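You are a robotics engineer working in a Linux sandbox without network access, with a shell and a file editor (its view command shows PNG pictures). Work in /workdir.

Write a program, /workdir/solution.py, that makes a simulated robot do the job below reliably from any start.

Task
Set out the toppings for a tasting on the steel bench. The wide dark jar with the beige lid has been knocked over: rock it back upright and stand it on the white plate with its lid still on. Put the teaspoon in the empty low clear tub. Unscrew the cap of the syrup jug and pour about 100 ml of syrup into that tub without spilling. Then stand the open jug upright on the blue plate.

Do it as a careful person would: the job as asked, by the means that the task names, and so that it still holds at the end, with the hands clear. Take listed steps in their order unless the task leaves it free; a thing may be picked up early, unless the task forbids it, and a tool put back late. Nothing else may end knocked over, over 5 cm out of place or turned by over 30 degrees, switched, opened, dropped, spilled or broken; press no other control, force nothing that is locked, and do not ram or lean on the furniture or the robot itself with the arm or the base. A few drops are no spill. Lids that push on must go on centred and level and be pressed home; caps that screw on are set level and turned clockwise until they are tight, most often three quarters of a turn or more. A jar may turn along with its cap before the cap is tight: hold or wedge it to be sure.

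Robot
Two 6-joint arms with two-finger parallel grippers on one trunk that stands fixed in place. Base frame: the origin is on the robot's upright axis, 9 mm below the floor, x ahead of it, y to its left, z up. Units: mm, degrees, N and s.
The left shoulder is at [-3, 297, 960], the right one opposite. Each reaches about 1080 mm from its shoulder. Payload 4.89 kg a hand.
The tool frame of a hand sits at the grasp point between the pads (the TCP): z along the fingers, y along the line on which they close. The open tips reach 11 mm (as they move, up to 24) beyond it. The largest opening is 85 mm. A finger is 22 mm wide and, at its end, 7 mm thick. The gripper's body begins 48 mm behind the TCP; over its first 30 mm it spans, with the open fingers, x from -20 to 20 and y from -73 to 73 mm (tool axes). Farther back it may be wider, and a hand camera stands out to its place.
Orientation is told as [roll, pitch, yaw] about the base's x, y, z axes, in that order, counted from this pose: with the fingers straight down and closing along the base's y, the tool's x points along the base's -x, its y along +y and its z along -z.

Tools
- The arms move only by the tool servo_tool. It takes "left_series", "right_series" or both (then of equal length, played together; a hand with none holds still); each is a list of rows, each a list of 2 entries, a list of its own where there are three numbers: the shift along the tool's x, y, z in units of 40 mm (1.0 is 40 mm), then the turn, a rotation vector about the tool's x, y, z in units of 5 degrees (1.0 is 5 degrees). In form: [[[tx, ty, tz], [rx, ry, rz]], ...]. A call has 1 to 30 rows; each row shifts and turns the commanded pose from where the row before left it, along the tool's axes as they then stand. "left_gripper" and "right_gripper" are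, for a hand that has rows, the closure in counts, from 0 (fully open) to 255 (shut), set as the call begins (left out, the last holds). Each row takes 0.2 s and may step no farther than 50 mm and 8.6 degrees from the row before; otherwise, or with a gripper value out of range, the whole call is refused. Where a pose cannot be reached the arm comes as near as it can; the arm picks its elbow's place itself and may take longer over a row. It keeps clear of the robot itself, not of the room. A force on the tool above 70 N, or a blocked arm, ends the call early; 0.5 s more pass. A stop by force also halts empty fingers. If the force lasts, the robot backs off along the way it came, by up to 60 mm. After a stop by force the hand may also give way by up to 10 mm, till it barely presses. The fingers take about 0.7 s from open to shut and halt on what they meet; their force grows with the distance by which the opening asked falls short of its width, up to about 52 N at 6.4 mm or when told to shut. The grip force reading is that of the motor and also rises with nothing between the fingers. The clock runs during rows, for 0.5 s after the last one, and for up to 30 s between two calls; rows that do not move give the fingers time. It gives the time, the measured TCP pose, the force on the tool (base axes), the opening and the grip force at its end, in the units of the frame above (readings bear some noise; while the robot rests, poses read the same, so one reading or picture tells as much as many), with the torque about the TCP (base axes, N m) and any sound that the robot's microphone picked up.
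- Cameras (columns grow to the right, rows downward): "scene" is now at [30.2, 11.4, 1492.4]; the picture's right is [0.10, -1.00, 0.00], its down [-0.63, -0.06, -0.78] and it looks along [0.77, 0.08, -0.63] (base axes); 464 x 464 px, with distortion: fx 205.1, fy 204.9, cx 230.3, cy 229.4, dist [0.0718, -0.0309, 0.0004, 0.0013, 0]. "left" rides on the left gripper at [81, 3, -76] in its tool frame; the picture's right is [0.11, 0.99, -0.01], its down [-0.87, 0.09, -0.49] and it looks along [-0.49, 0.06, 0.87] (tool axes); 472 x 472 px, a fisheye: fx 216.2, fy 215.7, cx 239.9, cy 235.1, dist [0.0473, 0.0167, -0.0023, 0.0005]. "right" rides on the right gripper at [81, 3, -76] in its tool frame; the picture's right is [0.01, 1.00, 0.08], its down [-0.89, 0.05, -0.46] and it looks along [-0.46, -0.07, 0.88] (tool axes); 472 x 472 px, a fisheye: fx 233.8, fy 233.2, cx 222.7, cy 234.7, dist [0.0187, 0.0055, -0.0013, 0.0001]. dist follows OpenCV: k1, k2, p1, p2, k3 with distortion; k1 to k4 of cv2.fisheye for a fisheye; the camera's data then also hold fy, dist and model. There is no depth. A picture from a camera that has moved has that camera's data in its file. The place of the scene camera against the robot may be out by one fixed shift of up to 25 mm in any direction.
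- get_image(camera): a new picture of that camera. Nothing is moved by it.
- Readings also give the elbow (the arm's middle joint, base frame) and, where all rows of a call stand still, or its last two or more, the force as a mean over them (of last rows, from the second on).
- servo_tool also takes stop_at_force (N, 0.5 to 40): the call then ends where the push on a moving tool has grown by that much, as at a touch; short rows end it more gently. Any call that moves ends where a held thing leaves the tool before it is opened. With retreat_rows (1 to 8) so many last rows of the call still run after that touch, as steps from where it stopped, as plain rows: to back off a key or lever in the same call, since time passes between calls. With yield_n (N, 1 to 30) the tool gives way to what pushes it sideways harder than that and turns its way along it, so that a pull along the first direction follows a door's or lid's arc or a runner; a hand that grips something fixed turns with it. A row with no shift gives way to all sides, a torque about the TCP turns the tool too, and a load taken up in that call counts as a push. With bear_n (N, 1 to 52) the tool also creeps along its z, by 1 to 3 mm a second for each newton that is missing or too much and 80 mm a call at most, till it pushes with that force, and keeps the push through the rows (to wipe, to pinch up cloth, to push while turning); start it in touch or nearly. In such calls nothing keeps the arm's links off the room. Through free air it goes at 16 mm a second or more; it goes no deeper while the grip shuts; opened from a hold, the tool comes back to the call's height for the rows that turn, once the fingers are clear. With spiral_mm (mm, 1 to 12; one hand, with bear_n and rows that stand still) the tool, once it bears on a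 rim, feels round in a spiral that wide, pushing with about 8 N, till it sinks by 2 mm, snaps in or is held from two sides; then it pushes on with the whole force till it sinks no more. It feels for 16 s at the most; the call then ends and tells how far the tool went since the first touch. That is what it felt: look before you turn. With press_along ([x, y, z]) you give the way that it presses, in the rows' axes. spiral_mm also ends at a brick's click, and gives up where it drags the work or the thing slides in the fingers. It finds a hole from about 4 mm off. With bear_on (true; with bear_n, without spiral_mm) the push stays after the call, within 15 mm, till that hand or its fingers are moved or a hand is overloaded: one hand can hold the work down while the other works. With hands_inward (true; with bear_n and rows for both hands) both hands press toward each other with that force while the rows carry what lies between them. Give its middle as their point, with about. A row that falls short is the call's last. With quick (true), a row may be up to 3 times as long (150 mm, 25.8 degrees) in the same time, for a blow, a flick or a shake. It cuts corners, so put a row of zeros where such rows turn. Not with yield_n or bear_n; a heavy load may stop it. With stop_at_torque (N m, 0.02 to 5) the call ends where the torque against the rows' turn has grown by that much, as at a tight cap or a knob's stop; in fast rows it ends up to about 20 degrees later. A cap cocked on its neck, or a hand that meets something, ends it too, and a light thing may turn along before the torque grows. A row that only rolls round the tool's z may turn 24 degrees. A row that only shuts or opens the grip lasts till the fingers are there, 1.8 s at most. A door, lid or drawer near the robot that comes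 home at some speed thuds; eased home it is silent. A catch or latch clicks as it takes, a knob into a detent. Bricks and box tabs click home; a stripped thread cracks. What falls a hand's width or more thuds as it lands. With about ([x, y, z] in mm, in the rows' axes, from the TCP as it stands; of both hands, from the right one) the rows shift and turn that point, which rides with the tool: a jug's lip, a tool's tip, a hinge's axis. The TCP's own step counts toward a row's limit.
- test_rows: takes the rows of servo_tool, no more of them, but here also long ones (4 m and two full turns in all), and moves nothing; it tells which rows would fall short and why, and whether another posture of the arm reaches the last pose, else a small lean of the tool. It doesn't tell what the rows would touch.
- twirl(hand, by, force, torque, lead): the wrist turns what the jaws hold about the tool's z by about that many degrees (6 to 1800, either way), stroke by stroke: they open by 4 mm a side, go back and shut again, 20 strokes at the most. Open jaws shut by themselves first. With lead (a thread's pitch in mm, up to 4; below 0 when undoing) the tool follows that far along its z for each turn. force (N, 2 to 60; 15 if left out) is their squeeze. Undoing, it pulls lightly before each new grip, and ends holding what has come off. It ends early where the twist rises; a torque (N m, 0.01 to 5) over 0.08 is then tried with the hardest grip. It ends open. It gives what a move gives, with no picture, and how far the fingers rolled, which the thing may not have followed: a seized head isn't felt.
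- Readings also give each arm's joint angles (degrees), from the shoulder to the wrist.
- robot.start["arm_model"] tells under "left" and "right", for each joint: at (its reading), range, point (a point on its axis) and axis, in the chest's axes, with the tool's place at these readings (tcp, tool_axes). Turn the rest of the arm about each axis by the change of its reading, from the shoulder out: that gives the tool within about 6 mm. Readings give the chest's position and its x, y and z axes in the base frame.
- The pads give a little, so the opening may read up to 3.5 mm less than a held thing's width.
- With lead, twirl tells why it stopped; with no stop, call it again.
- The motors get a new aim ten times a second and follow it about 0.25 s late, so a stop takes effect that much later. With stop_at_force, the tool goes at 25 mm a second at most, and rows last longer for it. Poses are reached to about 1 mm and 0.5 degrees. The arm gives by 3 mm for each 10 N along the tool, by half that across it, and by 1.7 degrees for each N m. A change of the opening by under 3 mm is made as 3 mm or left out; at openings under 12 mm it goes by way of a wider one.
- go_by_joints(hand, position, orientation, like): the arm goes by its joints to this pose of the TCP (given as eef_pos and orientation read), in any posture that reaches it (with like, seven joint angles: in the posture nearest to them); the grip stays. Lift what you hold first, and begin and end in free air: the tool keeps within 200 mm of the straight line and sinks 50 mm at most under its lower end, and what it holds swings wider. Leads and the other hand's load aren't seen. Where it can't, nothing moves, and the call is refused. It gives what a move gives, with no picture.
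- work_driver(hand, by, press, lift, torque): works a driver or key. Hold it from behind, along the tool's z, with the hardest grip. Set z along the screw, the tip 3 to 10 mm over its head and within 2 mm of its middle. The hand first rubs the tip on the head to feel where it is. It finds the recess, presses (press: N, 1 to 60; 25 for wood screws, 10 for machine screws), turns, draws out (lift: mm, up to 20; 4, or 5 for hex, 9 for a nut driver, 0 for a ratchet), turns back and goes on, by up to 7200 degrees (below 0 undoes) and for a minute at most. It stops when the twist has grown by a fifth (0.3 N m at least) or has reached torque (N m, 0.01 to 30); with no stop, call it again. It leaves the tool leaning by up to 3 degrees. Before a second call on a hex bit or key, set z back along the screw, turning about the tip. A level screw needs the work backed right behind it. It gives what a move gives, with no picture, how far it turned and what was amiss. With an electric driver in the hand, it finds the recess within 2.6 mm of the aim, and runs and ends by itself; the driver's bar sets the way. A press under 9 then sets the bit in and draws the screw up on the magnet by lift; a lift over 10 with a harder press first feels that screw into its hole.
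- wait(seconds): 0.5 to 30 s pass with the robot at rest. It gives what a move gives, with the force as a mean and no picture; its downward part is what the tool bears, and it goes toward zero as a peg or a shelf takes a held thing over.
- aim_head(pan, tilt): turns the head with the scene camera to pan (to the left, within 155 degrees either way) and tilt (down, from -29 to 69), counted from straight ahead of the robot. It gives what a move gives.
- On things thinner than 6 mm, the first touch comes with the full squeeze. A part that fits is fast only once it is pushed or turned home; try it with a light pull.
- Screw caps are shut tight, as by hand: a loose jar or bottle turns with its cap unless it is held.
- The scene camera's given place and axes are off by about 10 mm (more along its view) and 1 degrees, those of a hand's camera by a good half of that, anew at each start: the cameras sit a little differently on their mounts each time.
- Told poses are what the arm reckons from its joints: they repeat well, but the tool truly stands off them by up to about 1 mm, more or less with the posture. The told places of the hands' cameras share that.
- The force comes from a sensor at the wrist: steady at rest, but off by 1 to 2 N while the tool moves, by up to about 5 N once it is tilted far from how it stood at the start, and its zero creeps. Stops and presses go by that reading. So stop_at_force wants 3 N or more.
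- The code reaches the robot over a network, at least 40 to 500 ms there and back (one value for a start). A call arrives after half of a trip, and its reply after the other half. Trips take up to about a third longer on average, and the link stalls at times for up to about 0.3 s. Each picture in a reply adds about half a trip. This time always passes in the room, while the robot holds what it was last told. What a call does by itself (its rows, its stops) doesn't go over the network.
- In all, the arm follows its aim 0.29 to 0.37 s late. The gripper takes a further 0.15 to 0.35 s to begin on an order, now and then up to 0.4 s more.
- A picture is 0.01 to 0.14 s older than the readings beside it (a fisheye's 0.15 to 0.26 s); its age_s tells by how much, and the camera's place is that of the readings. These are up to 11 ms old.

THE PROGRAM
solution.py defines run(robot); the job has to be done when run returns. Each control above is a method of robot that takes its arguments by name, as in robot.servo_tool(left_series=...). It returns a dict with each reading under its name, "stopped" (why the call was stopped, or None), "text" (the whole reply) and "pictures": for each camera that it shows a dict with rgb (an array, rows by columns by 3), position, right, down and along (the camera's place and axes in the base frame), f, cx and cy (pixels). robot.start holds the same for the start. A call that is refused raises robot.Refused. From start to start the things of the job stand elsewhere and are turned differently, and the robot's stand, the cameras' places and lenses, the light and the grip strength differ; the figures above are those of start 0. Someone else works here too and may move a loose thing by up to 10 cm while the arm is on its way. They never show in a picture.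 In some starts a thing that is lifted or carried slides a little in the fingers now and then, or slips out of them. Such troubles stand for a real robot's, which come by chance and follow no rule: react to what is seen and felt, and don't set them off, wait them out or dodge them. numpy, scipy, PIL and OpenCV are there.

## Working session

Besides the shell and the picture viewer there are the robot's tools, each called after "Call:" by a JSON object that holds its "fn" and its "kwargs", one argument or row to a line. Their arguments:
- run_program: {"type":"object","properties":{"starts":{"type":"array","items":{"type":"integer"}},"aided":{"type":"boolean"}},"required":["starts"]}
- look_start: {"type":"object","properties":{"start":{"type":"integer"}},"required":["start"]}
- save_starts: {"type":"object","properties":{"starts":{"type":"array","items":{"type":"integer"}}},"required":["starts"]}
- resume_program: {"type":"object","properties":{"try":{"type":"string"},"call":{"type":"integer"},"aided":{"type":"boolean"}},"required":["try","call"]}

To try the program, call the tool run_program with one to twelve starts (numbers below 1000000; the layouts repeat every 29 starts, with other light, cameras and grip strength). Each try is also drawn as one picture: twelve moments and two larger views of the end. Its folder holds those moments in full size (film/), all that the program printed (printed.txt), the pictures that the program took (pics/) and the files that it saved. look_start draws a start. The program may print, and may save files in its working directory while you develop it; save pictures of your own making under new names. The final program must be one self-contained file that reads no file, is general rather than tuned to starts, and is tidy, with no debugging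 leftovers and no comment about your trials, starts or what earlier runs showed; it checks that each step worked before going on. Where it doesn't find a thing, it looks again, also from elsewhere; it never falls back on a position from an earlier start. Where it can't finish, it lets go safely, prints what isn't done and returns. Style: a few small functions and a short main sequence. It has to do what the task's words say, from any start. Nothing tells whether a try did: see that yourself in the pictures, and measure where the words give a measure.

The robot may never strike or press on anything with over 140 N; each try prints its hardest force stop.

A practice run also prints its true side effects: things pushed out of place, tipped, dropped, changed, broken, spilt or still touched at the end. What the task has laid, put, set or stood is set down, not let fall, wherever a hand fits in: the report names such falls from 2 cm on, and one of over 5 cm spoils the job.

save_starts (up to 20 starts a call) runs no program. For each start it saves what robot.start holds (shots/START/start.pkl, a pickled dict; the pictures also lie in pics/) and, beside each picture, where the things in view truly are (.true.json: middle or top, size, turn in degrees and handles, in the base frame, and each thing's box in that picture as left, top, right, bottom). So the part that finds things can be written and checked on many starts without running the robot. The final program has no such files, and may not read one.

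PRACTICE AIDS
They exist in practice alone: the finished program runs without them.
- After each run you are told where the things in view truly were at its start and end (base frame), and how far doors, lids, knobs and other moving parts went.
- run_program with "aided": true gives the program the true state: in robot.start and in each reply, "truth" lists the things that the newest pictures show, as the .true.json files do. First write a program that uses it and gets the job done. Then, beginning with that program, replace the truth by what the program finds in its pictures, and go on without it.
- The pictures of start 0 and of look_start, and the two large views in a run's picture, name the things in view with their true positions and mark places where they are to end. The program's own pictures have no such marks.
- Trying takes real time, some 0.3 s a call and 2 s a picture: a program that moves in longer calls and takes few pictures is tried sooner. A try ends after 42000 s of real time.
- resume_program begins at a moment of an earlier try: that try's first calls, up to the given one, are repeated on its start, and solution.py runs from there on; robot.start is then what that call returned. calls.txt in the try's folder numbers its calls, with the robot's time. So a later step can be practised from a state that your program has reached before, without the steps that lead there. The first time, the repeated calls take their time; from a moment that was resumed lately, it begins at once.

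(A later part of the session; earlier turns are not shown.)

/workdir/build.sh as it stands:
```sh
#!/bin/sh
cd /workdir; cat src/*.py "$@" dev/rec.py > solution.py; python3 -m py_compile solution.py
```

```bash
cd /workdir && cat src/d_bench.py
```

```text
# ---------------------------------------------------------------- what is known of the bench

def posts_of(name, at, yaw):
    """Upright cylinders (x, y, top, radius) that enclose a thing."""
    return np.array([[*(at + ahead * heading(yaw) + top * UP), radius] for ahead, top, radius in KINDS[name].posts])


def gap(balls, posts):
    beside = apart(balls[:, None], posts) - posts[:, 3]
    above = balls[:, None, 2] - posts[:, 2]
    return (np.hypot(beside.clip(0), above.clip(0)) - balls[:, 3:]).min(initial=np.inf)


class Bench:
    """The arms, the height of the bench top and the place and yaw of each thing that has been seen on it."""

    def __init__(self, robot):
        self.robot = robot
        self.arms = [Arm(robot, "right"), Arm(robot, "left")]
        for arm in self.arms:
            arm.lens_error = lens_error(View(robot.start["pictures"][arm.name], arm.aim, np.zeros(3)))
        self.facing = robot.start["head pan, tilt"][0]
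        self.level = USUAL_BENCH_HEIGHT
        self.things, self.clutter, self.outline = {}, np.zeros((0, 4)), None
        self.syrup, self.pours = 0, 0
        self.active, self.view, self.sides = None, None, deque([0, 35, -35])

    def spot(self, ahead, left):
        return ahead * heading(self.facing) + left * heading(self.facing + 90) + self.level * UP

    def cells(self, step):
        return self.spot(np.arange(450, 1200, step)[:, None, None], np.arange(-750, 750, step)[:, None])

    def floor(self, at, *but):
        """The point of the bench or of a plate that lies under a place."""
        on_plate = any("plate" in name and apart(at, self.things[name][0]) < 50 for name in self.things.keys() - but)
        return np.array([*at[:2], self.level + PLATE_FLOOR * on_plate])

    def posts(self, *but):
        return np.vstack([self.clutter, *(posts_of(name, *self.things[name]) for name in self.things.keys() - but)])

    def room(self, at, *but):
        """How far a place is from other things and from the edge of what is known to be bench."""
        posts = self.posts(*but)
        return min((apart(posts, at) - posts[:, 3]).min(), cv2.pointPolygonTest(self.outline, at[:2], True))

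    def free_spots(self, near, room, *but):
        spots = [at for at in self.cells(35).reshape(-1, 3) if self.room(at, *but) > room]
        return sorted(spots, key=lambda at: apart(at, near))

    def allows(self, arm, poses, opening, posts, spare=0):
        """Whether the arm can pass through the poses clear of the posts and without unwinding its wrist."""
        last = None
        for pose in poses:
            q = arm.joints(pose, slack=-spare)
            if q is None or (last is not None and abs(q[5] - last[5]) > 120):
                return False
            balls = arm.balls(q, opening)
            if gap(balls, posts) < 5 + 2 * spare or lowest(balls[FINGER_BALLS:]) < self.level + 8:
                return False
            last = q
        return True

    def arms_for(self, at):
        return sorted(self.arms, key=lambda arm: apart(arm.base, at) - 200 * (arm is self.active))

    def park(self, arm):
        arm.travel((arm.mirror @ PARKED, DOWN), self.level + OVERHEAD)

    def go(self, arm, pose):
        """Bring one arm to a pose, over everything on the bench and with the other arm out of the way."""
        for other in self.arms:
            if other is not arm and self.active is not arm:
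                self.park(other)
        self.active = arm
        arm.travel(pose, self.level + OVERHEAD)

    def picture(self):
        arm = self.active
        arm.send([STILL])
        self.view = View(self.robot.get_image(camera=arm.name)["pictures"][arm.name], arm.pose(), arm.lens_error)
        return self.view

    def clear_side(self, point, distance, pitch, side):
        """The nearest side from which no other tall thing hides a point."""
        posts = self.posts()
        tall = posts[(posts[:, 2] > self.level + 140) & (apart(posts, point) > 55)]

        def leeway(side):
            sight = point - along(distance / 4, distance, 8) * pitched(self.facing + side, pitch)[:, 2]
            return min(0, gap(np.c_[sight, np.linspace(35, 5, 8)], tall))

        return max((side + turned for turned in fanned(25, 75)), key=leeway)

    def look(self, point, distance, pitch, side=0):
        """A picture of a point. From the robot's side and at a slant, the steel doesn't glare."""
        for flatter, swerve in itertools.product(range(0, pitch - 20, 7), (0, 0.5, 1)):
            for arm in self.arms_for(point):
                azimuth = self.facing + side + swerve * wrap(bearing(point - arm.base) - self.facing - side)
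                rolled = [pitched(azimuth, pitch - flatter, roll) for roll in fanned(30)]
                for pose in [(point - distance * axes[:, 2] - axes @ arm.lens, axes) for axes in rolled]:
                    if self.allows(arm, [pose], OPEN, self.posts(), spare=5):
                        self.go(arm, pose)
                        return self.picture()
        raise Trouble("no camera can get to see that place")

    def inspect(self, name, at, side=0):
        height, distance, pitch = KINDS[name].sight
        sight = at + height * UP, distance, pitch - abs(side) // 3
        return self.look(*sight, self.clear_side(*sight, side))

    def survey(self, side=0):
        return [self.look(self.spot(850, left), 500, 58, side) for left in (420, 150, -100, -300, -500)]

    def candidates(self, views, names):
        """Where a thing may be, as (name, place, yaw), those first on which the pictures agree best."""
        found = []
        for name in names:
            fits = [search(view, KINDS[name], self.cells(KINDS[name].blur).reshape(-1, 3), 6) for view in views]
            for score, at, yaw in itertools.chain(*fits):
                support = sum(max(s * (apart(place, at) < 30) for s, place, _ in seen) for seen in fits)
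                found.append(((support + score) / KINDS[name].sure, name, at, yaw))
        kept = []
        for _, name, at, yaw in sorted(found, key=lambda entry: -entry[0]):
            if all(apart(at, other[1]) > 60 for other in kept):
                kept.append((name, at, yaw))
        return kept

    def triangulate(self, views, name):
        _, at, _ = self.candidates(views, [name])[0]
        return climb(lambda places: sum(KINDS[name].cue(view, places[:, None], X, 3) for view in views), at, [4] * 3)[0]

    def confirm(self, names, name, near, side=0):
        """Look closely around a place for a thing in any of its states, and note it. Returns the state or None."""
        for _ in range(3):
            view = self.inspect(name, near, side)
            places = self.floor(near, name) + grid(range(-140, 141, 4), range(-140, 141, 4), [0])
            fits = [(score / KINDS[state].sure, state, at, yaw)
                    for state in names for score, at, yaw in search(view, KINDS[state], places, 3)]
            belief, name, at, yaw = max(fits, key=lambda entry: entry[0])
            if belief < 1:
                return None
            self.forget(*names)
            self.things[name] = at, yaw
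            if apart(at, near) < 20:
                break
            near = at
        return name

    def forget(self, *names):
        self.things = {name: thing for name, thing in self.things.items() if name not in names}

    def hunt(self, names, views):
        """Look closely at what a survey shows; failing that, survey again from either side."""
        for side in (None, -25, 25):
            for name, at, _ in self.candidates(self.survey(side) if side else views, names)[:3]:
                if state := self.confirm(names, name, at):
                    return state
        raise Lost(f"the {names[0]} is nowhere to be seen")

    def locate(self, *names):
        """Find a thing afresh, first where it was and then anywhere. Returns the state that it is in."""
        for name in self.things.keys() & names:
            for side in self.sides:
                if state := self.confirm(names, name, self.things[name][0], side):
                    return state
        return self.hunt(names, self.survey())

    def front_edge(self, views):
        """The distance and the bearing of the bench's front edge, where bright steel gives way to darker floor."""
        lines = grid(range(400, 800, 5), self.facing + np.arange(-30, 30))
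        inward = heading(lines[:, 1:])
        points = lines[:, :1, None] * inward + along(-500, 500, 50) * np.cross(UP, inward) + self.level * UP
        lit = [np.where(cv2.erode(view.grey, np.ones((9, 9))) > 3.5, view.grey, np.nan) for view in views]
        return lines[sum(view.edge(layer, points, -7 * inward, 0.2) for view, layer in zip(views, lit)).argmax()]

    def draw_outline(self, edge, inward):
        """Known to be bench top is what lies between the things, and between them and the front edge."""
        points = np.vstack([post[:3] + (post[3] + 15) * ROUND for post in self.posts()])
        depth = points @ heading(inward) - edge
        corners = np.vstack([points - np.outer(back, heading(inward)) for back in (depth, depth.clip(max=0))])
        self.outline = cv2.convexHull(np.float32(corners[:, :2]))

    def map_clutter(self, views, edge, inward):
        """Note what else stands on the bench: whatever no picture shows as bare steel or tape."""
        cells, bare = self.cells(5), []
        rings = [post[:3] + (post[3] + 15) * ROUND for post in self.posts()]
        for view in views:
            tape = np.float32((view.yellow > 0.7) & (view.red > 0))
            layer = np.maximum(view.bare, cv2.dilate(tape, np.ones((13, 13))))
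            for ring in rings:
                corners = np.transpose(view.pixels(np.vstack([ring + 10 * UP, ring * [1, 1, 0] + self.level * UP])))
                cv2.fillConvexPoly(layer, cv2.convexHull(np.int32(corners)), np.nan)
            bare.append(view.read(layer, cells))
        taken = (np.fmax.reduce(bare) < 0.5) & (cells @ heading(inward) > edge + 30)
        taken = cv2.erode(np.uint8(taken), np.ones((3, 3)))[::3, ::3]
        self.clutter = np.insert(cells[::3, ::3][taken > 0] + 55 * UP, 3, 15, axis=1)

    def feel_level(self):
        """Touch a free spot with the fingertips to learn the height of the bench."""
        for at in self.free_spots(self.spot(750, -150), 80):
            for arm in self.arms_for(at):
                touch = holding(at, pitched(bearing(at - arm.base), 90), SHUT_TIPS)
                if self.allows(arm, [shifted(touch, 50 * UP), touch], 0, self.posts(), spare=10):
                    self.go(arm, shifted(touch, 50 * UP))
                    arm.grip(0)
                    felt = arm.follow([shifted(touch, -50 * UP)], step=2.5, stop_at_force=5)
                    tips = arm.aim[0][2] - SHUT_TIPS
                    arm.move(shifted(touch, 50 * UP))
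                    arm.grip(OPEN)
                    if felt:
                        return tips
        raise Trouble("the bench top can't be felt")

    def reconsider(self, trouble):
        """Next time look from another side and, if the way seemed blocked, guess the clutter to be smaller."""
        self.sides.rotate()
        if isinstance(trouble, Blocked):
            self.clutter[:, 2:] = np.maximum(self.clutter[:, 2:] - [8, 2], [self.level + 15, 5])

    def take_stock(self):
        views = self.survey(self.sides[0] // 2)
        self.level = np.median([self.triangulate(views, name)[2] for name in ("blue plate", "white plate", "jug")])
        for names in (["jug"], ["jar", "lying jar"], ["white plate"], ["blue plate"], ["spoon"], ["tub"]):
            self.hunt(names, views)
        edge = self.front_edge(views)
        self.draw_outline(*edge)
        self.map_clutter(views, *edge)
        self.level = self.feel_level()
        self.things = {name: (at * [1, 1, 0] + self.level * UP, yaw) for name, (at, yaw) in self.things.items()}
        return True
```

```bash
cd /workdir && cat src/e_carry.py src/z_main.py
```

```text
# ---------------------------------------------------------------- picking up and setting down

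@dataclass
class Hold:
    """How a thing is gripped."""
    opening: float      # of the fingers as they come and go
    width: float        # of the thing between them
    grasps: list        # tool poses in the thing's own frame, the best first
    shows: str = None   # what the hand's camera can make out of it from just above such a grasp


def all_round(height, ahead, pitches, azimuths=fanned(15)):
    return [holding(height * UP, pitched(azimuth, pitch, roll), ahead)
            for pitch in pitches for roll in ((0,) if pitch == 90 else (0, 180)) for azimuth in azimuths]


def spoon_grasps():
    """Across the stem, with the lowest corner of the fingertips just off the bench."""
    slants = grid((90, 75, 60, 100, 45, 115, 130, 140), fanned(11, 22), (0, 180))
    slants = sorted(slants, key=lambda slant: abs(slant[0] - 85) + 3 * abs(slant[1]))
    turned = [turn(X, lean) @ pitched(0, pitch, roll) for pitch, lean, roll in slants]
    return [holding(-back * X + (1.5 + abs(axes[2]) @ [11, 12, 11]) * UP, axes, SHUT_TIPS - 11)
            for back in (56, 34, 78) for axes in turned]


OFF_HANDLE = [turned + side for turned in fanned(15, 30) for side in (0, 180)]
HOLDS = {
    "lying jar": Hold(OPEN, 81, [], "lying lid"),
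    "jar": Hold(OPEN, 81, all_round(146, 0, (90, 70, 50)), "jar"),
    "spoon": Hold(26, 7, spoon_grasps(), "spoon"),
    "jug": Hold(60, 41, all_round(206, 11, (90, 65, 45, 30)), "jug"),
    "open jug": Hold(55, 32, all_round(194, 10, (90, 65, 45, 30, 22), OFF_HANDLE)),
    "cap": Hold(60, 41, all_round(18, 11, (90, 65, 45)), "cap"),
}
HANDLE = Hold(35, 10, [], "open jug")
HOVER = 70 * UP


def slid(start, end, count):
    """Evenly spaced frames from one to another."""
    spin = Rotation.from_matrix(end[1] @ start[1].T).as_rotvec(degrees=True)
    return [(start[0] + part * (end[0] - start[0]), turn(spin, part) @ start[1]) for part in np.linspace(0, 1, count)]


def route(bench, name, start, end):
    """Frames that take a thing from just above one place to just above another, round what lies between or low over it."""
    posts, size = bench.posts(name), max(abs(ahead) + radius for ahead, _, radius in KINDS[name].posts)
    turning = (start[0] + end[0]) / 2 + grid(fanned(40, 160), fanned(40, 160), [0])
    turning = turning[[index == 0 or bench.room(at, name) > 40 for index, at in enumerate(turning)]]
    paths = np.concatenate([np.linspace(start[0], turning, 13)[:-1], np.linspace(turning, end[0], 13)])
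    beside = apart(paths[:, :, None], posts) - posts[:, 3]
    crossed = (beside < beside[[0, -1]].min(0).clip(size - 12, size + 12) - 2).any(0)
    heights = np.where(crossed, posts[:, 2], 0).max(1, initial=max(start[0][2], end[0][2])) + 14
    best = np.argmin(apart(start[0], turning) + apart(turning, end[0]) + 8 * heights)
    return [(np.array([*at[:2], heights[best]]), axes) for at, (_, axes) in zip(paths[::4, best], slid(start, end, 7))]


def lowest_first(bench, name, goals):
    return sorted(goals, key=lambda goal: route(bench, name, upright(*bench.things[name]), goal)[0][0][2] > bench.level + 40)


def plan_carry(bench, name, here, goals, posts):
    """An arm, a grasp and the thing's frames on its way to the first goal that can be served; None if there is none."""
    hold = HOLDS[name]
    usable = [(arm, grasp) for grasp in hold.grasps for arm in bench.arms_for(here[0])
              if bench.allows(arm, [within(here, grasp)], hold.opening, posts)]
    for goal in goals:
        for arm, grasp in usable:
            tipped_over = goal[1][2, 2] < 0.99 and within(goal, grasp)[1][2, 2] > -0.6
            if not tipped_over and bench.allows(arm, [within(goal, grasp)], hold.opening, posts):
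                frames = [here, *route(bench, name, here, goal), goal]
                way = [within(frame, grasp) for frame in (shifted(here, HOVER), *frames, shifted(goal, HOVER))]
                if bench.allows(arm, way, hold.opening, posts):
                    return arm, grasp, frames
    return None


def last_look(bench, name, kind):
    """The small shift of a thing from where it was thought to be, as the hand's camera sees it from just above."""
    (at, yaw), axes = bench.things[name], bench.active.aim[1]
    score, seen, _ = fit(bench.picture(), kind, [*at[:2], yaw], at[2])
    print("DEV hover", name, round(score, 2), seen - at)
    across = unit(axes[:, 1] * [1, 1, 0])
    shift = across * ((seen - at) @ across)
    shift += (seen - at - shift) * axes[2, 2] ** 4    # the flatter the view, the less it tells of distance
    if score < 0.5 * kind.sure or np.linalg.norm(shift) > 10:
        raise Trouble(f"the {name} has moved")
    return shift


def approach(bench, arm, name, pose, hold):
    """Lower the fingers round a thing. Returns by how much the pose had to be shifted."""
    bench.go(arm, shifted(pose, HOVER))
    shift = last_look(bench, name, KINDS[hold.shows]) if hold.shows else np.zeros(3)
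    arm.grip(hold.opening)
    arm.move(shifted(pose, shift + HOVER / 2))
    arm.move(shifted(pose, shift), step=5, stop_at_force=15)
    return shift


def holds(arm, hold):
    return hold.width - 4.5 < arm.read("opening") < hold.width + 3 and arm.read("grasp_force") > 5


def seize(arm, hold):
    arm.grip(0)
    if not holds(arm, hold):
        raise Trouble("the fingers missed")


def pinch(arm, hold):
    """Grip no harder than need be, so that the thing can swivel between the pads."""
    for short in np.arange(2, 9, 2 / 3):
        arm.grip(hold.width - short)
        if arm.read("grasp_force") > 15:
            break
        arm.grip(hold.opening)
    if not holds(arm, hold):
        raise Trouble("the fingers missed")


def set_down(arm, pose):
    arm.move(shifted(pose, 12 * UP), step=5, stop_at_force=15)
    arm.follow([shifted(pose, -UP)], step=2.5, stop_at_force=15)


@contextmanager
def handling(bench, arm, hold):
    """However the work ends, the hand lets go and rises clear."""
    try:
        yield
    finally:
        arm.grip(hold.opening)
        arm.follow([shifted(arm.aim, HOVER)], step=12)
        arm.grip(OPEN)


def check_target(bench, name):
    """Look past what the hand holds at the thing that it is heading for."""
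    at, yaw = bench.things[name]
    places = at + grid(range(-120, 121, 6), range(-120, 121, 6), [0])
    score, seen, _ = max(search(bench.picture(), KINDS[name], places, 3), key=lambda entry: entry[0])
    print("DEV target", name, round(score, 2), seen - at)
    if score > 0.4:
        bench.things[name] = seen, yaw
        if apart(seen, at) > 14:
            raise Trouble(f"the {name} has moved")


def progress(arm, way):
    return np.argmin([np.linalg.norm(pose[0] - arm.aim[0]) for pose in way])


def planned(bench, planner, name, *but):
    """The plan that a planner finds among the other things. If only the jug is in its way, that is stood aside first."""
    if plan := planner(bench.posts(name, *but)):
        return plan
    others = bench.posts(name, "jug", *but)
    if not planner(others):
        raise Blocked(f"no arm has a way to move the {name}")
    at, yaw = bench.things[bench.locate("jug")]
    spots = (spot for spot in bench.free_spots(at, 80, "jug") if planner(np.vstack([others, [*spot + 210 * UP, 90]])))
    goals = [upright(spot, yaw + turned) for spot in itertools.islice(spots, 12) for turned in fanned(30, 30)]
    carry(bench, "jug", lowest_first(bench, "jug", goals))
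    raise Trouble("the jug was in the way")


def carry(bench, name, goals, onto=None):
    """Pick a thing up and set it down at one of the goals; if what it is to stand on has gone, put it back."""
    here = upright(*bench.things[name])
    arm, grasp, frames = planned(bench, lambda posts: plan_carry(bench, name, here, goals, posts), name, onto)
    hold, (first, *over, last) = HOLDS[name], [within(frame, grasp) for frame in frames]
    with handling(bench, arm, hold):
        shift = approach(bench, arm, name, first, hold)
        first, over[0] = shifted(first, shift), shifted(over[0], shift)
        seize(arm, hold)
        try:
            arm.move(over[0], step=7)
            arm.move(*over[1:], step=20)
            if onto:
                check_target(bench, onto)
            set_down(arm, last)
            bench.things[name] = frames[-1][0], bearing(frames[-1][1][:, 0])
        except Trouble:
            if holds(arm, hold):
                arm.move(*over[progress(arm, over)::-1], step=20)
                set_down(arm, first)
            else:
                bench.things[name] = bench.floor(frames[progress(arm, over) + 1][0]), bench.things[name][1]
            raise


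def bring(bench, name, goals, onto=None):
    """Carry a thing to one of the goals or, if no arm can do that in one go, to a spot from which one can."""
    try:
        return carry(bench, name, goals, onto)
    except Blocked:
        at, yaw = bench.things[name]
    middle = np.mean([ahead for ahead, _, _ in KINDS[name].posts])
    for spot, turned in itertools.product(bench.free_spots((at + goals[0][0]) / 2, 85, name)[:80:2], fanned(45, 90)):
        stop = upright(spot - middle * heading(yaw + turned), yaw + turned)
        if (plan_carry(bench, name, upright(at, yaw), [stop], bench.posts(name, "jug"))
                and plan_carry(bench, name, stop, goals, bench.posts(name, onto, "jug") + [0, 0, 5, 5])):
            return carry(bench, name, [stop])
    raise Blocked(f"no arm has a way to move the {name}")


# ---------------------------------------------------------------- the job

STEPS = {
    "finding the things": Bench.take_stock,
    "standing the jar on the white plate": stand_jar,
    "putting the spoon in the tub": put_spoon,
    "unscrewing the cap": open_syrup,
    "pouring the syrup": pour_syrup,
    "standing the jug on the blue plate": stand_jug,
}


def persist(step, bench, moves=12):
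    for _ in range(moves):
        try:
            if step(bench):
                return
        except Lost:
            raise
        except Trouble as trouble:
            print(f"Looking again, as {trouble}.")
            bench.reconsider(trouble)
    raise Lost("it failed too often")


def run(robot):
    bench, undone = Bench(robot), list(STEPS)
    try:
        while undone:
            persist(STEPS[undone[0]], bench)
            undone.pop(0)
        print(f"The tasting is set out, with about {bench.syrup:.0f} ml of syrup.")
        if bench.syrup < ENOUGH:
            print("Not done: the rest of the portion, as no more came out of the jug.")
    except (Trouble, robot.Refused) as trouble:
        print(f"Stopping, as {trouble}. Not done: {'; '.join(undone)}.")
    with suppress(Trouble, robot.Refused):
        bench.park(bench.active or bench.arms[0])
```

```bash
cd /workdir && head -c 29000 src/f_steps.py
```

```text
# ---------------------------------------------------------------- the jar and the spoon
# A step looks at how things stand, returns True if its part is done, and otherwise makes one move toward that.

def on_plate(bench, name, plate):
    """Whether a thing stands on the middle of a plate; if not, carry it there."""
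    (at, yaw), centre = bench.things[name], bench.things[plate][0]
    if apart(at, centre) < 30:
        return True
    bring(bench, name, [upright(bench.floor(centre), yaw + turned) for turned in fanned(15)], onto=plate)
    return False


def rocking(at, yaw, pitch, spin, drag):
    """Tool poses that raise the lying jar by its lid, over the edge of its base.

    The hand turns with the jar. To keep that within reach, the jar may spin as it rises, and be drawn closer.
    """
    poses = []
    for angle in range(0, 91, 6):
        lid = turn(Y, angle) @ [-148, 0, 46]
        edge = [147 - min(drag, lid[0] + 148), 0, np.interp(angle, [0, 45, 90], [-1, -3, -1])]
        axes = turn(Y, angle) @ turn(X, spin * angle / 90) @ pitched(0, pitch)
        poses.append(within(upright(at, yaw), (edge + lid, axes)))
    return poses


def plan_rocking(bench, posts):
    """An arm, its way, and the place where the jar comes to stand; None if there is no way."""
    at, yaw = bench.things["lying jar"]
    grasps = [(arm, pitch) for pitch in (50, 60, 42, 72) for arm in bench.arms_for(at)
              if bench.allows(arm, [(at + 45 * UP, pitched(yaw, pitch))], OPEN, posts)]
    for spin, drag in sorted(grid(fanned(45, 135), range(0, 151, 50)), key=lambda way: abs(way) @ [2, 1]):
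        stand = at + (193 - drag) * heading(yaw)
        if gap(np.array([[*stand, 48]]), posts) < 0 or all(apart(stand, arm.base) > 975 for arm in bench.arms):
            continue
        for arm, pitch in grasps:
            way = rocking(at, yaw, pitch, spin, drag)
            if bench.allows(arm, [shifted(way[0], HOVER), *way, shifted(way[-1], HOVER)], OPEN, posts, spare=1):
                return arm, way, stand
    return None


def rock_upright(bench):
    arm, way, stand = planned(bench, lambda posts: plan_rocking(bench, posts), "lying jar")
    hold = HOLDS["lying jar"]
    with handling(bench, arm, hold):
        shift = approach(bench, arm, "lying jar", way[0], hold)
        seize(arm, hold)
        arm.move(*[shifted(pose, shift) for pose in way], step=10, swing=5)
        bench.things["jar"] = stand, bench.things.pop("lying jar")[1]


def stand_jar(bench):
    bench.locate("white plate")
    if bench.locate("jar", "lying jar") == "lying jar":
        rock_upright(bench)
        return False
    return on_plate(bench, "jar", "white plate")


def leaning_in(at, yaw):
    """The frame of a spoon that is about to rest in a tub, bowl down and handle over the rim."""
    return within(upright(at, yaw), (np.array([11, 0, 14]), turn(Y, 42)))


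def find_tub(bench):
    """Find the tub by its rim and, unless that is known, see from above whether and which way the spoon leans in it."""
    at, _ = bench.things[bench.locate("tub")]
    if "leaning spoon" in bench.things and apart(at, bench.things["leaning spoon"][0]) < 12:
        return
    guesses = at * [1, 1, 0] + grid([-3, 0, 3], [-3, 0, 3], range(0, 360, 4))
    scores = scorer(bench.inspect("leaning spoon", at), leaning_spoon, at[2], 2)(guesses)
    print("DEV leaning", scores.max().round(2), guesses[scores.argmax()])
    if scores.max() > KINDS["leaning spoon"].sure or "leaning spoon" in bench.things:
        bench.forget("spoon")
        bench.things["leaning spoon"] = at, guesses[scores.argmax(), 2]


def put_spoon(bench):
    find_tub(bench)
    if "leaning spoon" in bench.things:
        return True
    bench.locate("spoon")
    tub_at, yaw = bench.things["tub"][0], bench.things["spoon"][1]
    rest, _ = plan_station(bench, "jug", "spoon")
    yaws = [yaw + turned for turned in fanned(15) if abs(wrap(yaw + turned - bearing(tub_at - rest))) > 85]
    bring(bench, "spoon", [leaning_in(tub_at, angle) for angle in yaws], onto="tub")
    return False


# ---------------------------------------------------------------- the syrup
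# The full jug is too heavy to be tipped in the fingers alone. So they pinch its handle like a hinge, and the front
# edge of its base, the heel, rests on the unscrewed cap; that also lifts the neck over the rim of the tub.

HANGING = 22        # the jug's tilt when it hangs by its handle
STEEPEST = 88
REST_TO_TUB = 212
PORTION, ENOUGH = 100, 88       # ml
ML_PER_DEGREE = 25


def tilted(at, yaw, tilt):
    """The frame of a jug that stood there and has been tipped over its heel, away from its handle."""
    heel, axes = np.array([-45, 0, 4]), turn(Y, -tilt)
    return within(upright(at, yaw), (heel - axes @ heel, axes))


def by_handle(frame, pitch, sag=0):
    """The tool pose that pinches the bend of the handle, with the camera looking over the jug."""
    return holding(frame[0] + frame[1] @ [43, 0, 178 + sag], pitched(bearing(frame[1][:, 1]) + 90, pitch, 180), 11)


def pouring(rest, tub_at, tilt, steepest, sag=0):
    """The tool pose with the heel on the cap; the jug is drawn back as needed to keep its shoulder off the rim."""
    way = unit(tub_at - rest)
    frame = tilted(tub_at - 255 * way + np.interp(tilt, [40, 60], [16, 20]) * UP, bearing(-way), tilt)
    lip = frame[0] + frame[1] @ [-16, 0, 205]
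    return by_handle(shifted(frame, min(0, (tub_at - lip) @ way - 26) * way), min(45 + tilt, steepest), sag)


def lifting(at, yaw, turning=True):
    """Tool poses that tip the jug up by its handle till it hangs, with or without the hand turning along."""
    way = [by_handle(tilted(at, yaw, tilt), 45 + turning * tilt) for tilt in np.linspace(0, HANGING, 5)]
    return [*way, shifted(way[-1], 32 * UP)]


def plan_pour(bench, rest, *but, spare=0):
    """The arm and its steepest pitch for a pour with the cap at `rest`, or None."""
    tub_at, spoon_in_tub = bench.things["tub"][0], bench.things.get("leaning spoon")
    way, but = unit(tub_at - rest), ("tub", "leaning spoon", "cap", *but)
    strip = rest + along(-25, 120, 6) * way
    if (abs(apart(rest, tub_at) - REST_TO_TUB) > 7 or bench.room(rest, *but) < 45 + 2 * spare
            or gap(np.insert(strip, 3, 55 + 2 * spare, axis=1), bench.posts(*but)) < 0
            or (spoon_in_tub and abs(wrap(bearing(way) - spoon_in_tub[1])) < 55 + spare)):
        return None
    for steepest, arm in itertools.product((100, 88, 75), bench.arms_for(tub_at)):
        poses = [pouring(rest, tub_at, tilt, steepest) for tilt in np.linspace(HANGING, STEEPEST, 7)]
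        if bench.allows(arm, [shifted(poses[0], HOVER / 2), *poses], 10, bench.posts(*but), spare):
            return arm, steepest
    return None


def over_cap(arm, at):
    return at + 217 * UP + HOVER, pitched(bearing(at - arm.base), 90)


def is_stand(bench, arm, at, yaw, rest, *but, spare=0):
    """Whether the jug, standing so, can be unscrewed and then be lifted onto the cap by its handle."""
    if not 110 + spare < apart(at, rest) < 270 - 2 * spare or bench.room(at, "cap", *but) < 60 + 2 * spare:
        return False
    posts, way = bench.posts("cap", *but), lifting(at, yaw)
    swept = np.insert(at - along(0, 45, 2) * heading(yaw) + along(0, 85, 2) * UP, 3, 58 + 2 * spare, axis=1)
    return (gap(swept, posts) > 0 and bench.allows(arm, [shifted(way[0], HOVER), *way], 35, posts, spare)
            and ("cap" in bench.things or bench.allows(arm, [over_cap(arm, at)], 60, posts, spare)))


def cap_rests(bench, *but):
    """Places for the cap from which an arm can pour, the best first, each with that arm and the margin to plan with."""
    ring = bench.things["tub"][0] - REST_TO_TUB * heading(np.array(fanned(4)))
    lying = [bench.things["cap"][0]] if "cap" in bench.things else []
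    for rests, spare, margin in ((lying, 0, 8), (lying, 0, 3), (ring, 5, 8), (ring, 2, 3)):
        plans = [(rest, *plan) for rest in rests if (plan := plan_pour(bench, rest, *but, spare=spare))]
        plans.sort(key=lambda plan: -3 * plan[2] - min(110, bench.room(plan[0], "cap", *but)))
        yield from ((rest, arm, margin) for rest, arm, _ in plans)


def plan_station(bench, jug, *but):
    """A place for the cap, and the frames that the jug may be moved to for the pour; none if it can stay."""
    jug_at, jug_yaw = bench.things[jug]
    for rest, arm, margin in cap_rests(bench, jug, *but):
        behind = bearing(rest - bench.things["tub"][0])
        if abs(wrap(jug_yaw - behind)) < 115 and is_stand(bench, arm, jug_at, jug_yaw, rest, jug, *but):
            return rest, []
        spots = [jug_at, *(rest + along(122, 242, 6)[:, None] * ROUND).reshape(-1, 3)]
        spots.sort(key=lambda at: 3 * apart(at, rest) + apart(at, jug_at))
        stands = (upright(at, behind + turned) for at in spots for turned in fanned(25, 100)
                  if is_stand(bench, arm, at, behind + turned, rest, jug, *but, spare=margin))
        if stands := list(itertools.islice(stands, 60)):
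            return rest, stands
    raise Blocked("there is no room to pour beside the tub")


def loosen(arm, place, azimuth):
    """Break the cap loose while pressing the jug onto the bench, harder if it turns along."""
    for press in (10, 15, 20):
        arm.move((place - press * UP, pitched(azimuth, 90)), (place - press * UP, pitched(azimuth + 30, 90)), step=4, swing=3)
        twist = abs(arm.read("wrist_torque")[2])
        print("DEV loosen", press, twist, arm.read("force"), arm.read("grasp_force"))
        azimuth += 30
        arm.move((place, pitched(azimuth, 90)), step=4)
        if twist < 0.15:
            break
    return azimuth


def plan_unscrew(bench, rest):
    """An arm that can work on the cap from above, and its pose for setting the cap down."""
    at, _ = bench.things["jug"]
    spots = [rest, *bench.free_spots(rest, 75)]
    for spot, arm, turned in itertools.product(spots, bench.arms_for(at), fanned(30, 150)):
        on_bench = spot + 29 * UP, pitched(bearing(spot - arm.base) + turned, 90)
        way = [over_cap(arm, at), shifted(on_bench, 220 * UP), on_bench]
        if bench.allows(arm, way, HOLDS["jug"].opening, bench.posts()):
            return arm, on_bench
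    raise Blocked("no arm has a way to set the cap down")


def unscrew(bench, rest):
    arm, on_bench = plan_unscrew(bench, rest)
    hold, place = HOLDS["jug"], bench.things["jug"][0] + 217 * UP
    middle = bearing(place - arm.base)
    with handling(bench, arm, hold):
        place = place + approach(bench, arm, "jug", (place, pitched(middle - 45, 90)), hold)
        seize(arm, hold)
        azimuth = loosen(arm, place, middle - 45)
        for stroke in range(4):
            arm.grip(hold.opening)
            arm.move(*[(place, pitched(angle, 90)) for angle in np.linspace(azimuth, middle - 105, 4)], swing=8.5)
            empty, azimuth = arm.push(), middle + 105
            seize(arm, hold)
            arm.move(*[(place + turned / 105 * UP, pitched(middle - 105 + turned, 90)) for turned in (70, 140, 210)], swing=8.5)
            place = arm.aim[0]
            if stroke > 0:
                arm.move(shifted(arm.aim, 8 * UP), step=4)
                load = empty - arm.push()
                print("DEV lift", stroke, load, arm.read("opening"))
                if load < 3:
                    break
                arm.move(shifted(arm.aim, -8 * UP), step=4)
        else:
            raise Trouble("the cap doesn't come off")
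        bench.things["open jug"] = bench.things.pop("jug")
        bench.things["cap"] = bench.floor(on_bench[0]), 0
        arm.move(shifted(arm.aim, 30 * UP), (arm.aim[0] + 30 * UP, pitched(middle, 90)), shifted(on_bench, 220 * UP), shifted(on_bench, 25 * UP), step=25)
        set_down(arm, on_bench)


def open_syrup(bench):
    find_tub(bench)
    if bench.locate("jug", "open jug") == "open jug":
        return True
    rest, stands = plan_station(bench, "jug")
    if stands:
        bring(bench, "jug", lowest_first(bench, "jug", stands))
    else:
        unscrew(bench, rest)
    return False


def meter(bench, tilting):
    """Pour in short dips, looking into the tub after each, till it holds the portion or no more comes."""
    tub_at, tilt, flow, dry = bench.things["tub"][0], 70, 0, 0
    bench.syrup = syrup_in(bench.view, tub_at)
    while bench.syrup < 0.95 * PORTION and dry < 3:
        seconds = np.clip((PORTION - bench.syrup) / max(flow, 15), 0.6, 3 if flow > 1.5 else 1)
        if tilt == STEEPEST and dry:
            seconds = 6
        dip = [tilt - 4, *[tilt] * int(1 + 5 * seconds), tilt - 4, tilt - 8]
        bench.active.move(*map(tilting, dip), step=8, swing=3)
        before, bench.syrup = bench.syrup, syrup_in(bench.picture(), tub_at)
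        flow = (bench.syrup - before) / (seconds + 0.3)
        print("DEV pour", round(tilt, 1), round(seconds, 1), round(bench.syrup), round(flow, 1), bench.active.read("force"), bench.active.read("wrist_torque"), bench.active.read("opening"))
        dry += tilt == STEEPEST and flow < 2
        tilt += (bench.syrup - before) / ML_PER_DEGREE + np.interp(flow, [0, 3, 6, 12], [1.7, 0.7, 0, -1])
        tilt = min(tilt, STEEPEST)
    bench.pours += 1


def land_heel(arm, pose):
    """Lower the hanging jug till the cap bears its heel. Returns how far it has sagged in the fingers."""
    touched = arm.follow([shifted(pose, -8 * UP)], step=1, stop_at_force=6)
    sag = arm.aim[0][2] - pose[0][2]
    print("DEV landed", bool(touched), sag.round(1), arm.read("force"))
    if not touched or not holds(arm, HANDLE) or abs(sag) > 7:
        raise Trouble("the jug has slid in the fingers")
    return 0


def pour(bench, arm, steepest):
    def tilting(tilt):
        return pouring(bench.things["cap"][0], bench.things["tub"][0], tilt, steepest, sag)

    (at, yaw), sag = bench.things["open jug"], 0
    with handling(bench, arm, HANDLE):
        at = at + approach(bench, arm, "open jug", lifting(at, yaw)[0], HANDLE)
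        pinch(arm, HANDLE)
        back = [*lifting(at, yaw, turning=False), shifted(tilting(HANGING), 16 * UP)]
        try:
            arm.move(*lifting(at, yaw), back[-1], step=10, swing=3)
            sag = land_heel(arm, tilting(HANGING))
            tipping = [tilting(tilt) for tilt in range(HANGING, 65, 6)]
            back += tipping
            arm.move(*tipping, step=10, swing=3)
            check_target(bench, "tub")
            meter(bench, tilting)
        finally:
            if holds(arm, HANDLE):
                arm.move(*back[progress(arm, back)::-1], step=10, swing=3)


def pour_syrup(bench):
    if bench.syrup > ENOUGH or bench.pours == 3:
        return True
    find_tub(bench)
    bench.locate("cap")
    bench.locate("open jug")
    rest, stands = plan_station(bench, "open jug")
    if stands:
        bring(bench, "open jug", lowest_first(bench, "open jug", stands))
    elif apart(rest, bench.things["cap"][0]) > 0:
        bring(bench, "cap", [upright(rest, turned) for turned in fanned(30)])
    else:
        pour(bench, *plan_pour(bench, rest, "open jug"))
    return False


def stand_jug(bench):
    bench.locate("blue plate")
    bench.locate("open jug")
    return on_plate(bench, "open jug", "blue plate")
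```

```bash
cd /workdir && ls runs | tail -20; cat runs/041_start24/log.txt | head -80; cat dev/rec.py; cat ed.py; cat resume.py
```

```text
039_start13
039_start17
039_start3
039_start5
040_start1
040_start12
040_start13
040_start17
040_start18
040_start19
040_start20
040_start24
040_start25
040_start3
040_start5
040_start6
041_start14
041_start2
041_start22
041_start24
[0 t0 p-1] ===== take_stock <0m>
[19 t32 p5] see jug [ 563.4 -546.4  854.5] 256 err [ 0.6 -0.4 -1.5] -3 tilt 0 <1m>
[22 t38 p6] see lying jar [ 621.6 -552.5  854.5] 345 err [-2.2  0.7  6.5] -2 tilt 90 <1m>
[25 t43 p7] see white plate [ 803.2 -436.3  854.5] 0 err [ 0.2 -0.3 -1.5]  tilt 0 <1m>
[28 t48 p8] see blue plate [ 540.2 -837.1  854.5] 0 err [-0.8  0.9 -1.5]  tilt 0 <1m>
[31 t53 p9] see spoon [ 228.3 -877.8  854.5] 347 err [ 0.5  0.8 -1.5] 0 tilt 0 <1m>
[34 t58 p10] see tub [ 381.1 -665.2  854.5] 0 err [ 0.1 -1.2 -1.5]  tilt 0 <1m>
[37 t70 p10] STOP stopped in row 24 (right hand): the force on the tool changed by as much as was asked; the commanded pose now  <2m>
[39 t73 p10] level 854.5 854.8 [856.0] <2m>
[39 t73 p10] ===== stand_jar <2m>
[42 t79 p11] see white plate [ 803.3 -436.1  854.8] 0 err [ 0.3 -0.1 -1.2]  tilt 0 <2m>
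[45 t84 p12] see lying jar [ 622.  -552.1  854.8] 345 err [-1.8  1.2  6.8] -2 tilt 90 <2m>
[48 t90 p13] see jug [ 563.5 -546.3  854.8] 256 err [ 0.7 -0.2 -1.2] -3 tilt 0 <2m>
[48 t90 p13] approach jug right pitch 90 <2m>
[51 t95 p14] DEV hover jug 0.64 [-0.3  0.3  0. ] <2m>
[55 t102 p14] grip 40.9 53.5 <2m>
[62 t122 p14] Looking again, as the jug was in the way. <3m>
[65 t128 p15] see white plate [ 803.3 -435.9  854.8] 0 err [ 0.3  0.1 -1.2]  tilt 0 <3m>
[68 t132 p16] see lying jar [ 624.4 -554.2  854.8] 345 err [ 0.6 -1.   6.8] -2 tilt 90 <3m>
[68 t132 p16] approach lying jar right pitch 50 <3m>
[71 t139 p17] DEV hover lying jar 0.86 [-0.1 -0.2  0. ] <4m>
[75 t145 p17] grip 81.1 53.7 <4m>
[83 t164 p18] see white plate [ 803.6 -435.7  854.8] 0 err [ 0.6  0.3 -1.2]  tilt 0 <5m>
[86 t168 p19] see jar [ 660.5 -559.4  854.8] 0 err [ 0.5 -0.4 -1.2]  tilt 0 <5m>
[86 t168 p19] approach jar right pitch 90 <5m>
[89 t174 p20] DEV hover jar 0.86 [-0.  -0.3  0. ] <5m>
[93 t181 p20] grip 79.6 53.1 <5m>
[95 t185 p20] STOP stopped in row 9 (right hand): the held thing left the tool; the commanded pose is now the measured one <5m>
[98 t190 p20] Looking again, as the right arm stopped in row 9 (right hand): the held thing left the tool; the commanded pose is now the measured one. <6m>
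[104 t199 p22] see white plate [ 818.8 -364.   854.8] 0 err [-0.2 -0.  -1.2]  tilt 0 <6m>
[110 t205 p24] see jar [ 712.7 -475.6  854.8] 0 err [-0.3 -0.6 -1.2]  tilt 0 <6m>
[110 t205 p24] approach jar right pitch 90 <6m>
[113 t209 p25] DEV hover jar 0.85 [ 0.3 -0.5  0. ] <6m>
[117 t216 p25] grip 80.4 53.7 <7m>
[121 t222 p26] DEV target white plate 0.12 [-101.2   45.4    0. ] <7m>
[129 t233 p27] see white plate [ 819.1 -364.8  854.8] 0 err [ 0.1 -0.8 -1.2]  tilt 0 <7m>
[132 t237 p28] see jar [ 818.1 -364.5  860.8] 0 err [ 0.1  0.5 -1.2]  tilt 0 <8m>
[132 t237 p28] ===== put_spoon <8m>
[135 t243 p29] see tub [ 382.6 -663.7  854.8] 0 err [ 1.6  0.3 -1.2]  tilt 0 <8m>
[138 t248 p30] DEV leaning 0.13 [ 384.1 -668.2  316. ] <8m>
[141 t252 p31] see spoon [ 226.1 -877.6  854.8] 346 err [-1.7  1.  -1.2] -1 tilt 0 <8m>
[141 t252 p31] approach spoon right pitch 90 <8m>
[144 t257 p32] DEV hover spoon 0.84 [-0.8 -1.2  0. ] <8m>
[148 t264 p32] grip 7.2 53.2 <8m>
[153 t277 p33] DEV target tub 0.2 [ 69.8 -27.    0. ] <9m>
[162 t301 p34] see tub [ 382.6 -665.5  854.8] 0 err [ 0.6  0.5 -1.2]  tilt 0 <10m>
[165 t305 p35] DEV leaning 0.72 [ 379.6 -663.7  300. ] <10m>
[165 t305 p35] ===== open_syrup <10m>
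[168 t309 p36] see tub [ 382.6 -666.2  854.8] 0 err [ 0.6 -0.2 -1.2]  tilt 0 <10m>
[171 t313 p37] see jug [ 319.4 -802.4  854.8] 256 err [ 0.5 -0.3 -1.2] -2 tilt 0 <10m>
[171 t313 p37] approach jug right pitch 90 <10m>
[174 t320 p38] DEV hover jug 0.68 [-0.7 -0.   0. ] <10m>
[178 t327 p38] grip 40.9 52.9 <10m>
[188 t350 p39] see tub [ 382.8 -667.   854.8] 0 err [ 0.8 -1.  -1.2]  tilt 0 <11m>
[191 t356 p40] see jug [ 572.6 -659.   854.8] 32 err [ 0.  -0.  -1.2] 2 tilt 0 <11m>
[191 t356 p40] approach jug right pitch 90 <11m>
[194 t361 p41] DEV hover jug 0.84 [-0.7 -0.3  0. ] <12m>
[198 t368 p41] grip 40.9 53.4 <12m>
[199 t372 p41] DEV loosen 10 0.04 [ 0.3  2.8 21.4] 53.8 <12m>
[205 t383 p41] grip 40.5 53.9 <12m>
[211 t402 p41] grip 40.9 53.1 <13m>
[215 t412 p41] DEV lift 1 0.45 40.9 <13m>
[225 t434 p42] see tub [ 382.1 -666.2  854.8] 0 err [ 0.1 -0.2 -1.2]  tilt 0 <14m>
[228 t438 p43] see open jug [ 569.6 -658.4  854.8] 32 err [ 0.  -0.4 -1.2] 2 tilt 0 <14m>
[228 t438 p43] ===== pour_syrup <14m>
[231 t443 p44] see tub [ 382.8 -666.2  854.8] 0 err [ 0.8 -0.2 -1.2]  tilt 0 <14m>
[234 t447 p45] see cap [ 552.3 -540.4  854.8] 0 err [ 0.3 -0.4 -1.2]  tilt 0 <14m>
[237 t451 p46] see open jug [ 569.6 -658.4  854.8] 32 err [ 0.  -0.4 -1.2] 2 tilt 0 <15m>
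[237 t451 p46] approach open jug right pitch 45 <15m>
[240 t456 p47] DEV hover open jug 0.97 [-0.2 -0.7  0. ] <15m>
[246 t466 p47] pinch 10.1 16.8 <15m>
[248 t476 p47] STOP stopped in row 19 (right hand): the force on the tool changed by as much as was asked; the commanded pose now  <15m>
[248 t476 p47] DEV landed True 3.0 [ -2.   -0.4 -10.9] <15m>
[251 t482 p48] DEV target tub 0.5 [ 1.2 -0.4  0. ] <16m>
[254 t487 p49]    true [('rup jug', 59, [498.0, -580.0, 970.0]), ('jug cap', 0, [552.0, -540.0, 866.0])] <16m>
[254 t487 p49] DEV pour 70 1.0 0 0.0 [-0.7 -0.4 -1.6] [-0.1  0.2 -0. ] 10.1 <16m>
[257 t491 p50]    true [('rup jug', 61, [496.0, -581.0, 968.0]), ('jug cap', 0, [552.0, -540.0, 865.0])] <18m>
[257 t491 p50] DEV pour 71.7 1.0 0 0.0 [ 0.5  0.9 -5.1] [-0.1  0.1 -0. ] 10.1 <18m>
[260 t496 p51]    true [('rup jug', 63, [494.0, -583.0, 966.0]), ('jug cap', 0, [552.0, -540.0, 865.0])] <20m>
[260 t496 p51] DEV pour 73.4 1.0 0 0.0 [ 1.3  0.8 -4.8] [-0.1  0.2 -0. ] 10.1 <20m>


# ---- development only: record every picture with the truth
import pickle as _pickle, builtins as _bi, time as _time
_T0 = _time.time()
np.set_printoptions(precision=1, suppress=True, linewidth=170)
_run = run
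_LOG = open('log.txt', 'w')
def print(*a, **k):
    for f in [_LOG] + [None] * (str(a[0])[0].isupper() and not str(a[0])[:3].isupper()):
        _bi.print(f"[{REC.n} t{REC.last['time_s']:.0f} p{len(REC.log)-1}]", *a, f"<{(_time.time() - _T0) / 60:.0f}m>", flush=True, file=f)
class _Rec:
    def __init__(s, robot):
        s.__dict__.update(_r=robot, log=[], last=robot.start, tag='', n=0, states={}, calls=[])
    def __getattr__(s, name):
        f = getattr(s._r, name)
        if name in ('start', 'Refused'): return f
        def g(**k):
            r = f(**k); s.n += 1
            assert s.n < 460, 'dev limit'
            if name == 'get_image':
                c = dict(r['pictures'][k['camera']]); c['png'] = cv2.imencode('.png', c.pop('rgb'))[1]
                s.log.append(dict(pic=c, cam=k['camera'], truth=r.get('truth'), tag=s.tag, call=s.n,
                                  reply={a: b for a, b in s.last.items() if a not in ('pictures', 'text', 'truth', 'arm_model')}))
                if s.tag == 'pour': print('   true', [(t['name'][-7:], t['tilt'], t['centre']) for t in r.get('truth') or [] if 'jug' in t['name']])
            else:
                s.last = r
                s.calls.append((s.n, {a: b for a, b in r.items() if a not in ('pictures', 'text', 'truth', 'arm_model')}))
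                if r['stopped']: print('STOP', r['stopped'][:110])
                for key in r:
                    if 'reach' in key or 'sound' in key or 'hear' in key: print('NOTE', key, str(r[key])[:150])
            return r
        return g
def _tagged(owner, name, tag, after=None):
    f = owner[name] if isinstance(owner, dict) else getattr(owner, name)
    def g(*a, **k):
        old, REC.tag = REC.tag, tag(*a)
        try: r = f(*a, **k)
        finally: REC.tag = old
        if after: after(r, *a)
        return r
    if isinstance(owner, dict): owner[name] = g
    else: setattr(owner, name, g)
def _true(name):
    key = {'lying jar': 'spread jar', 'jar': 'spread jar', 'jug': 'syrup jug', 'open jug': 'syrup jug', 'cap': 'jug cap', 'spoon': 'teaspoon'}.get(name, 'side plate' if 'plate' in name else 'portion tub')
    for t in REC.log[-1]['truth'] or []:
        if key in t['name']:
            c = np.array([*t['centre'][:2], t['foot_top_z'][0]]); yaw = t['yaw']
            if name == 'lying jar': yaw = yaw % 180 - 90
            yield c + heading(yaw) * {'lying jar': -70, 'jug': -4, 'open jug': -4, 'spoon': 47}.get(name, 0), yaw, t['tilt']
def _confirmed(r, bench, names, *a):
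    if r is None: return print('NOT SEEN', names, a)
    at, yaw = bench.things[r]
    t = min(_true(r), key=lambda t: apart(t[0], at), default=None)
    print('see', r, at, round(yaw), *(['err', at - t[0], round(wrap(yaw - t[1])) if r in ('jug', 'open jug', 'spoon', 'lying jar') else '', 'tilt', t[2]] if t else []))
_tagged(Bench, 'confirm', lambda b, names, name, *a: name, _confirmed)
_tagged(Bench, 'survey', lambda *a: 'survey')
_tagged(Bench, 'feel_level', lambda *a: '', lambda r, b: print('level', b.level, r, [float(t[0][2]) for t in _true('tub')]))
_tagged(globals(), 'approach', lambda b, arm, name, pose, *a: (print('approach', name, arm.name, 'pitch', round(np.degrees(np.arcsin(-pose[1][2, 2].clip(-1, 1))))), 'hover ' + name)[1])
_tagged(globals(), 'meter', lambda *a: 'pour')
_tagged(globals(), 'check_target', lambda b, name: 'target ' + name)
_tagged(globals(), 'pinch', lambda *a: '', lambda r, arm, *a: print('pinch', arm.read('opening'), arm.read('grasp_force')))
_tagged(globals(), 'seize', lambda *a: '', lambda r, arm, *a: print('grip', arm.read('opening'), arm.read('grasp_force')))
_tagged(globals(), 'persist', lambda step, b, *a: (print('=====', step.__name__), REC.states.update({REC.n: _pickle.dumps(({k: v for k, v in b.__dict__.items() if k not in ('robot', 'arms', 'active', 'view')}, b.active and b.active.name, [{k: v for k, v in a.__dict__.items() if k not in ('robot', 'reply')} for a in b.arms]))}), step.__name__)[2])
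def run(robot):
    global REC
    REC = _Rec(robot)
    if '_RESUME' in globals():
        n, first, blob = _RESUME; REC.n = n
        state, active, arms = _pickle.loads(blob); todo = [False]
        def init(b, r):
            b.__dict__.update(state); b.robot = r; b.arms = [Arm.__new__(Arm) for _ in arms]; b.view = None
            for a, d in zip(b.arms, arms): a.__dict__.update(d, robot=r, reply=r.start)
            b.active = next(a for a in b.arms if a.name == active)
        Bench.__init__ = init
        old = persist
        def skip(step, *a):
            todo[0] |= step.__name__ == first
            return old(step, *a) if todo[0] else None
        globals()['persist'] = skip
    try: _run(REC)
    finally:
        _pickle.dump(dict(start=robot.start, log=REC.log[:60], states=REC.states, calls=REC.calls), open('rec.pkl', 'wb'))
        for k in range(60, len(REC.log), 60): _pickle.dump(REC.log[k:k + 60], open(f'rec{k:03d}.pkl', 'wb'))
def sub(f,a,b):
    s=open(f).read();assert s.count(a)==1,(f,a,s.count(a));open(f,'w').write(s.replace(a,b))
def between(f,a,b,new):
    """replace from marker a up to (not including) marker b (None: the end)"""
    s=open(f).read();assert s.count(a)==1,(f,a,s.count(a));i=s.index(a);j=len(s) if b is None else s.index(b,i+1);open(f,'w').write(s[:i]+new+s[j:])
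"""python3 resume.py RUN STEP [extra.py]: builds a solution that starts at that step"""
import sys,pickle,os,re
run,step=sys.argv[1:3]
n=[int(m) for m in re.findall(r'\[(\d+) t\d+ p-?\d+\] ===== '+step,open(f'runs/{run}/log.txt').read())][0]
st=pickle.load(open(f'runs/{run}/rec.pkl','rb'))['states'][n]
open('tmp/state.py','w').write(f'\n_RESUME={n,step,st!r}\n'.replace(repr(repr(st)),repr(st)))
os.system('./build.sh tmp/state.py '+' '.join(sys.argv[3:]));print('resume',run,'at call',n)
```

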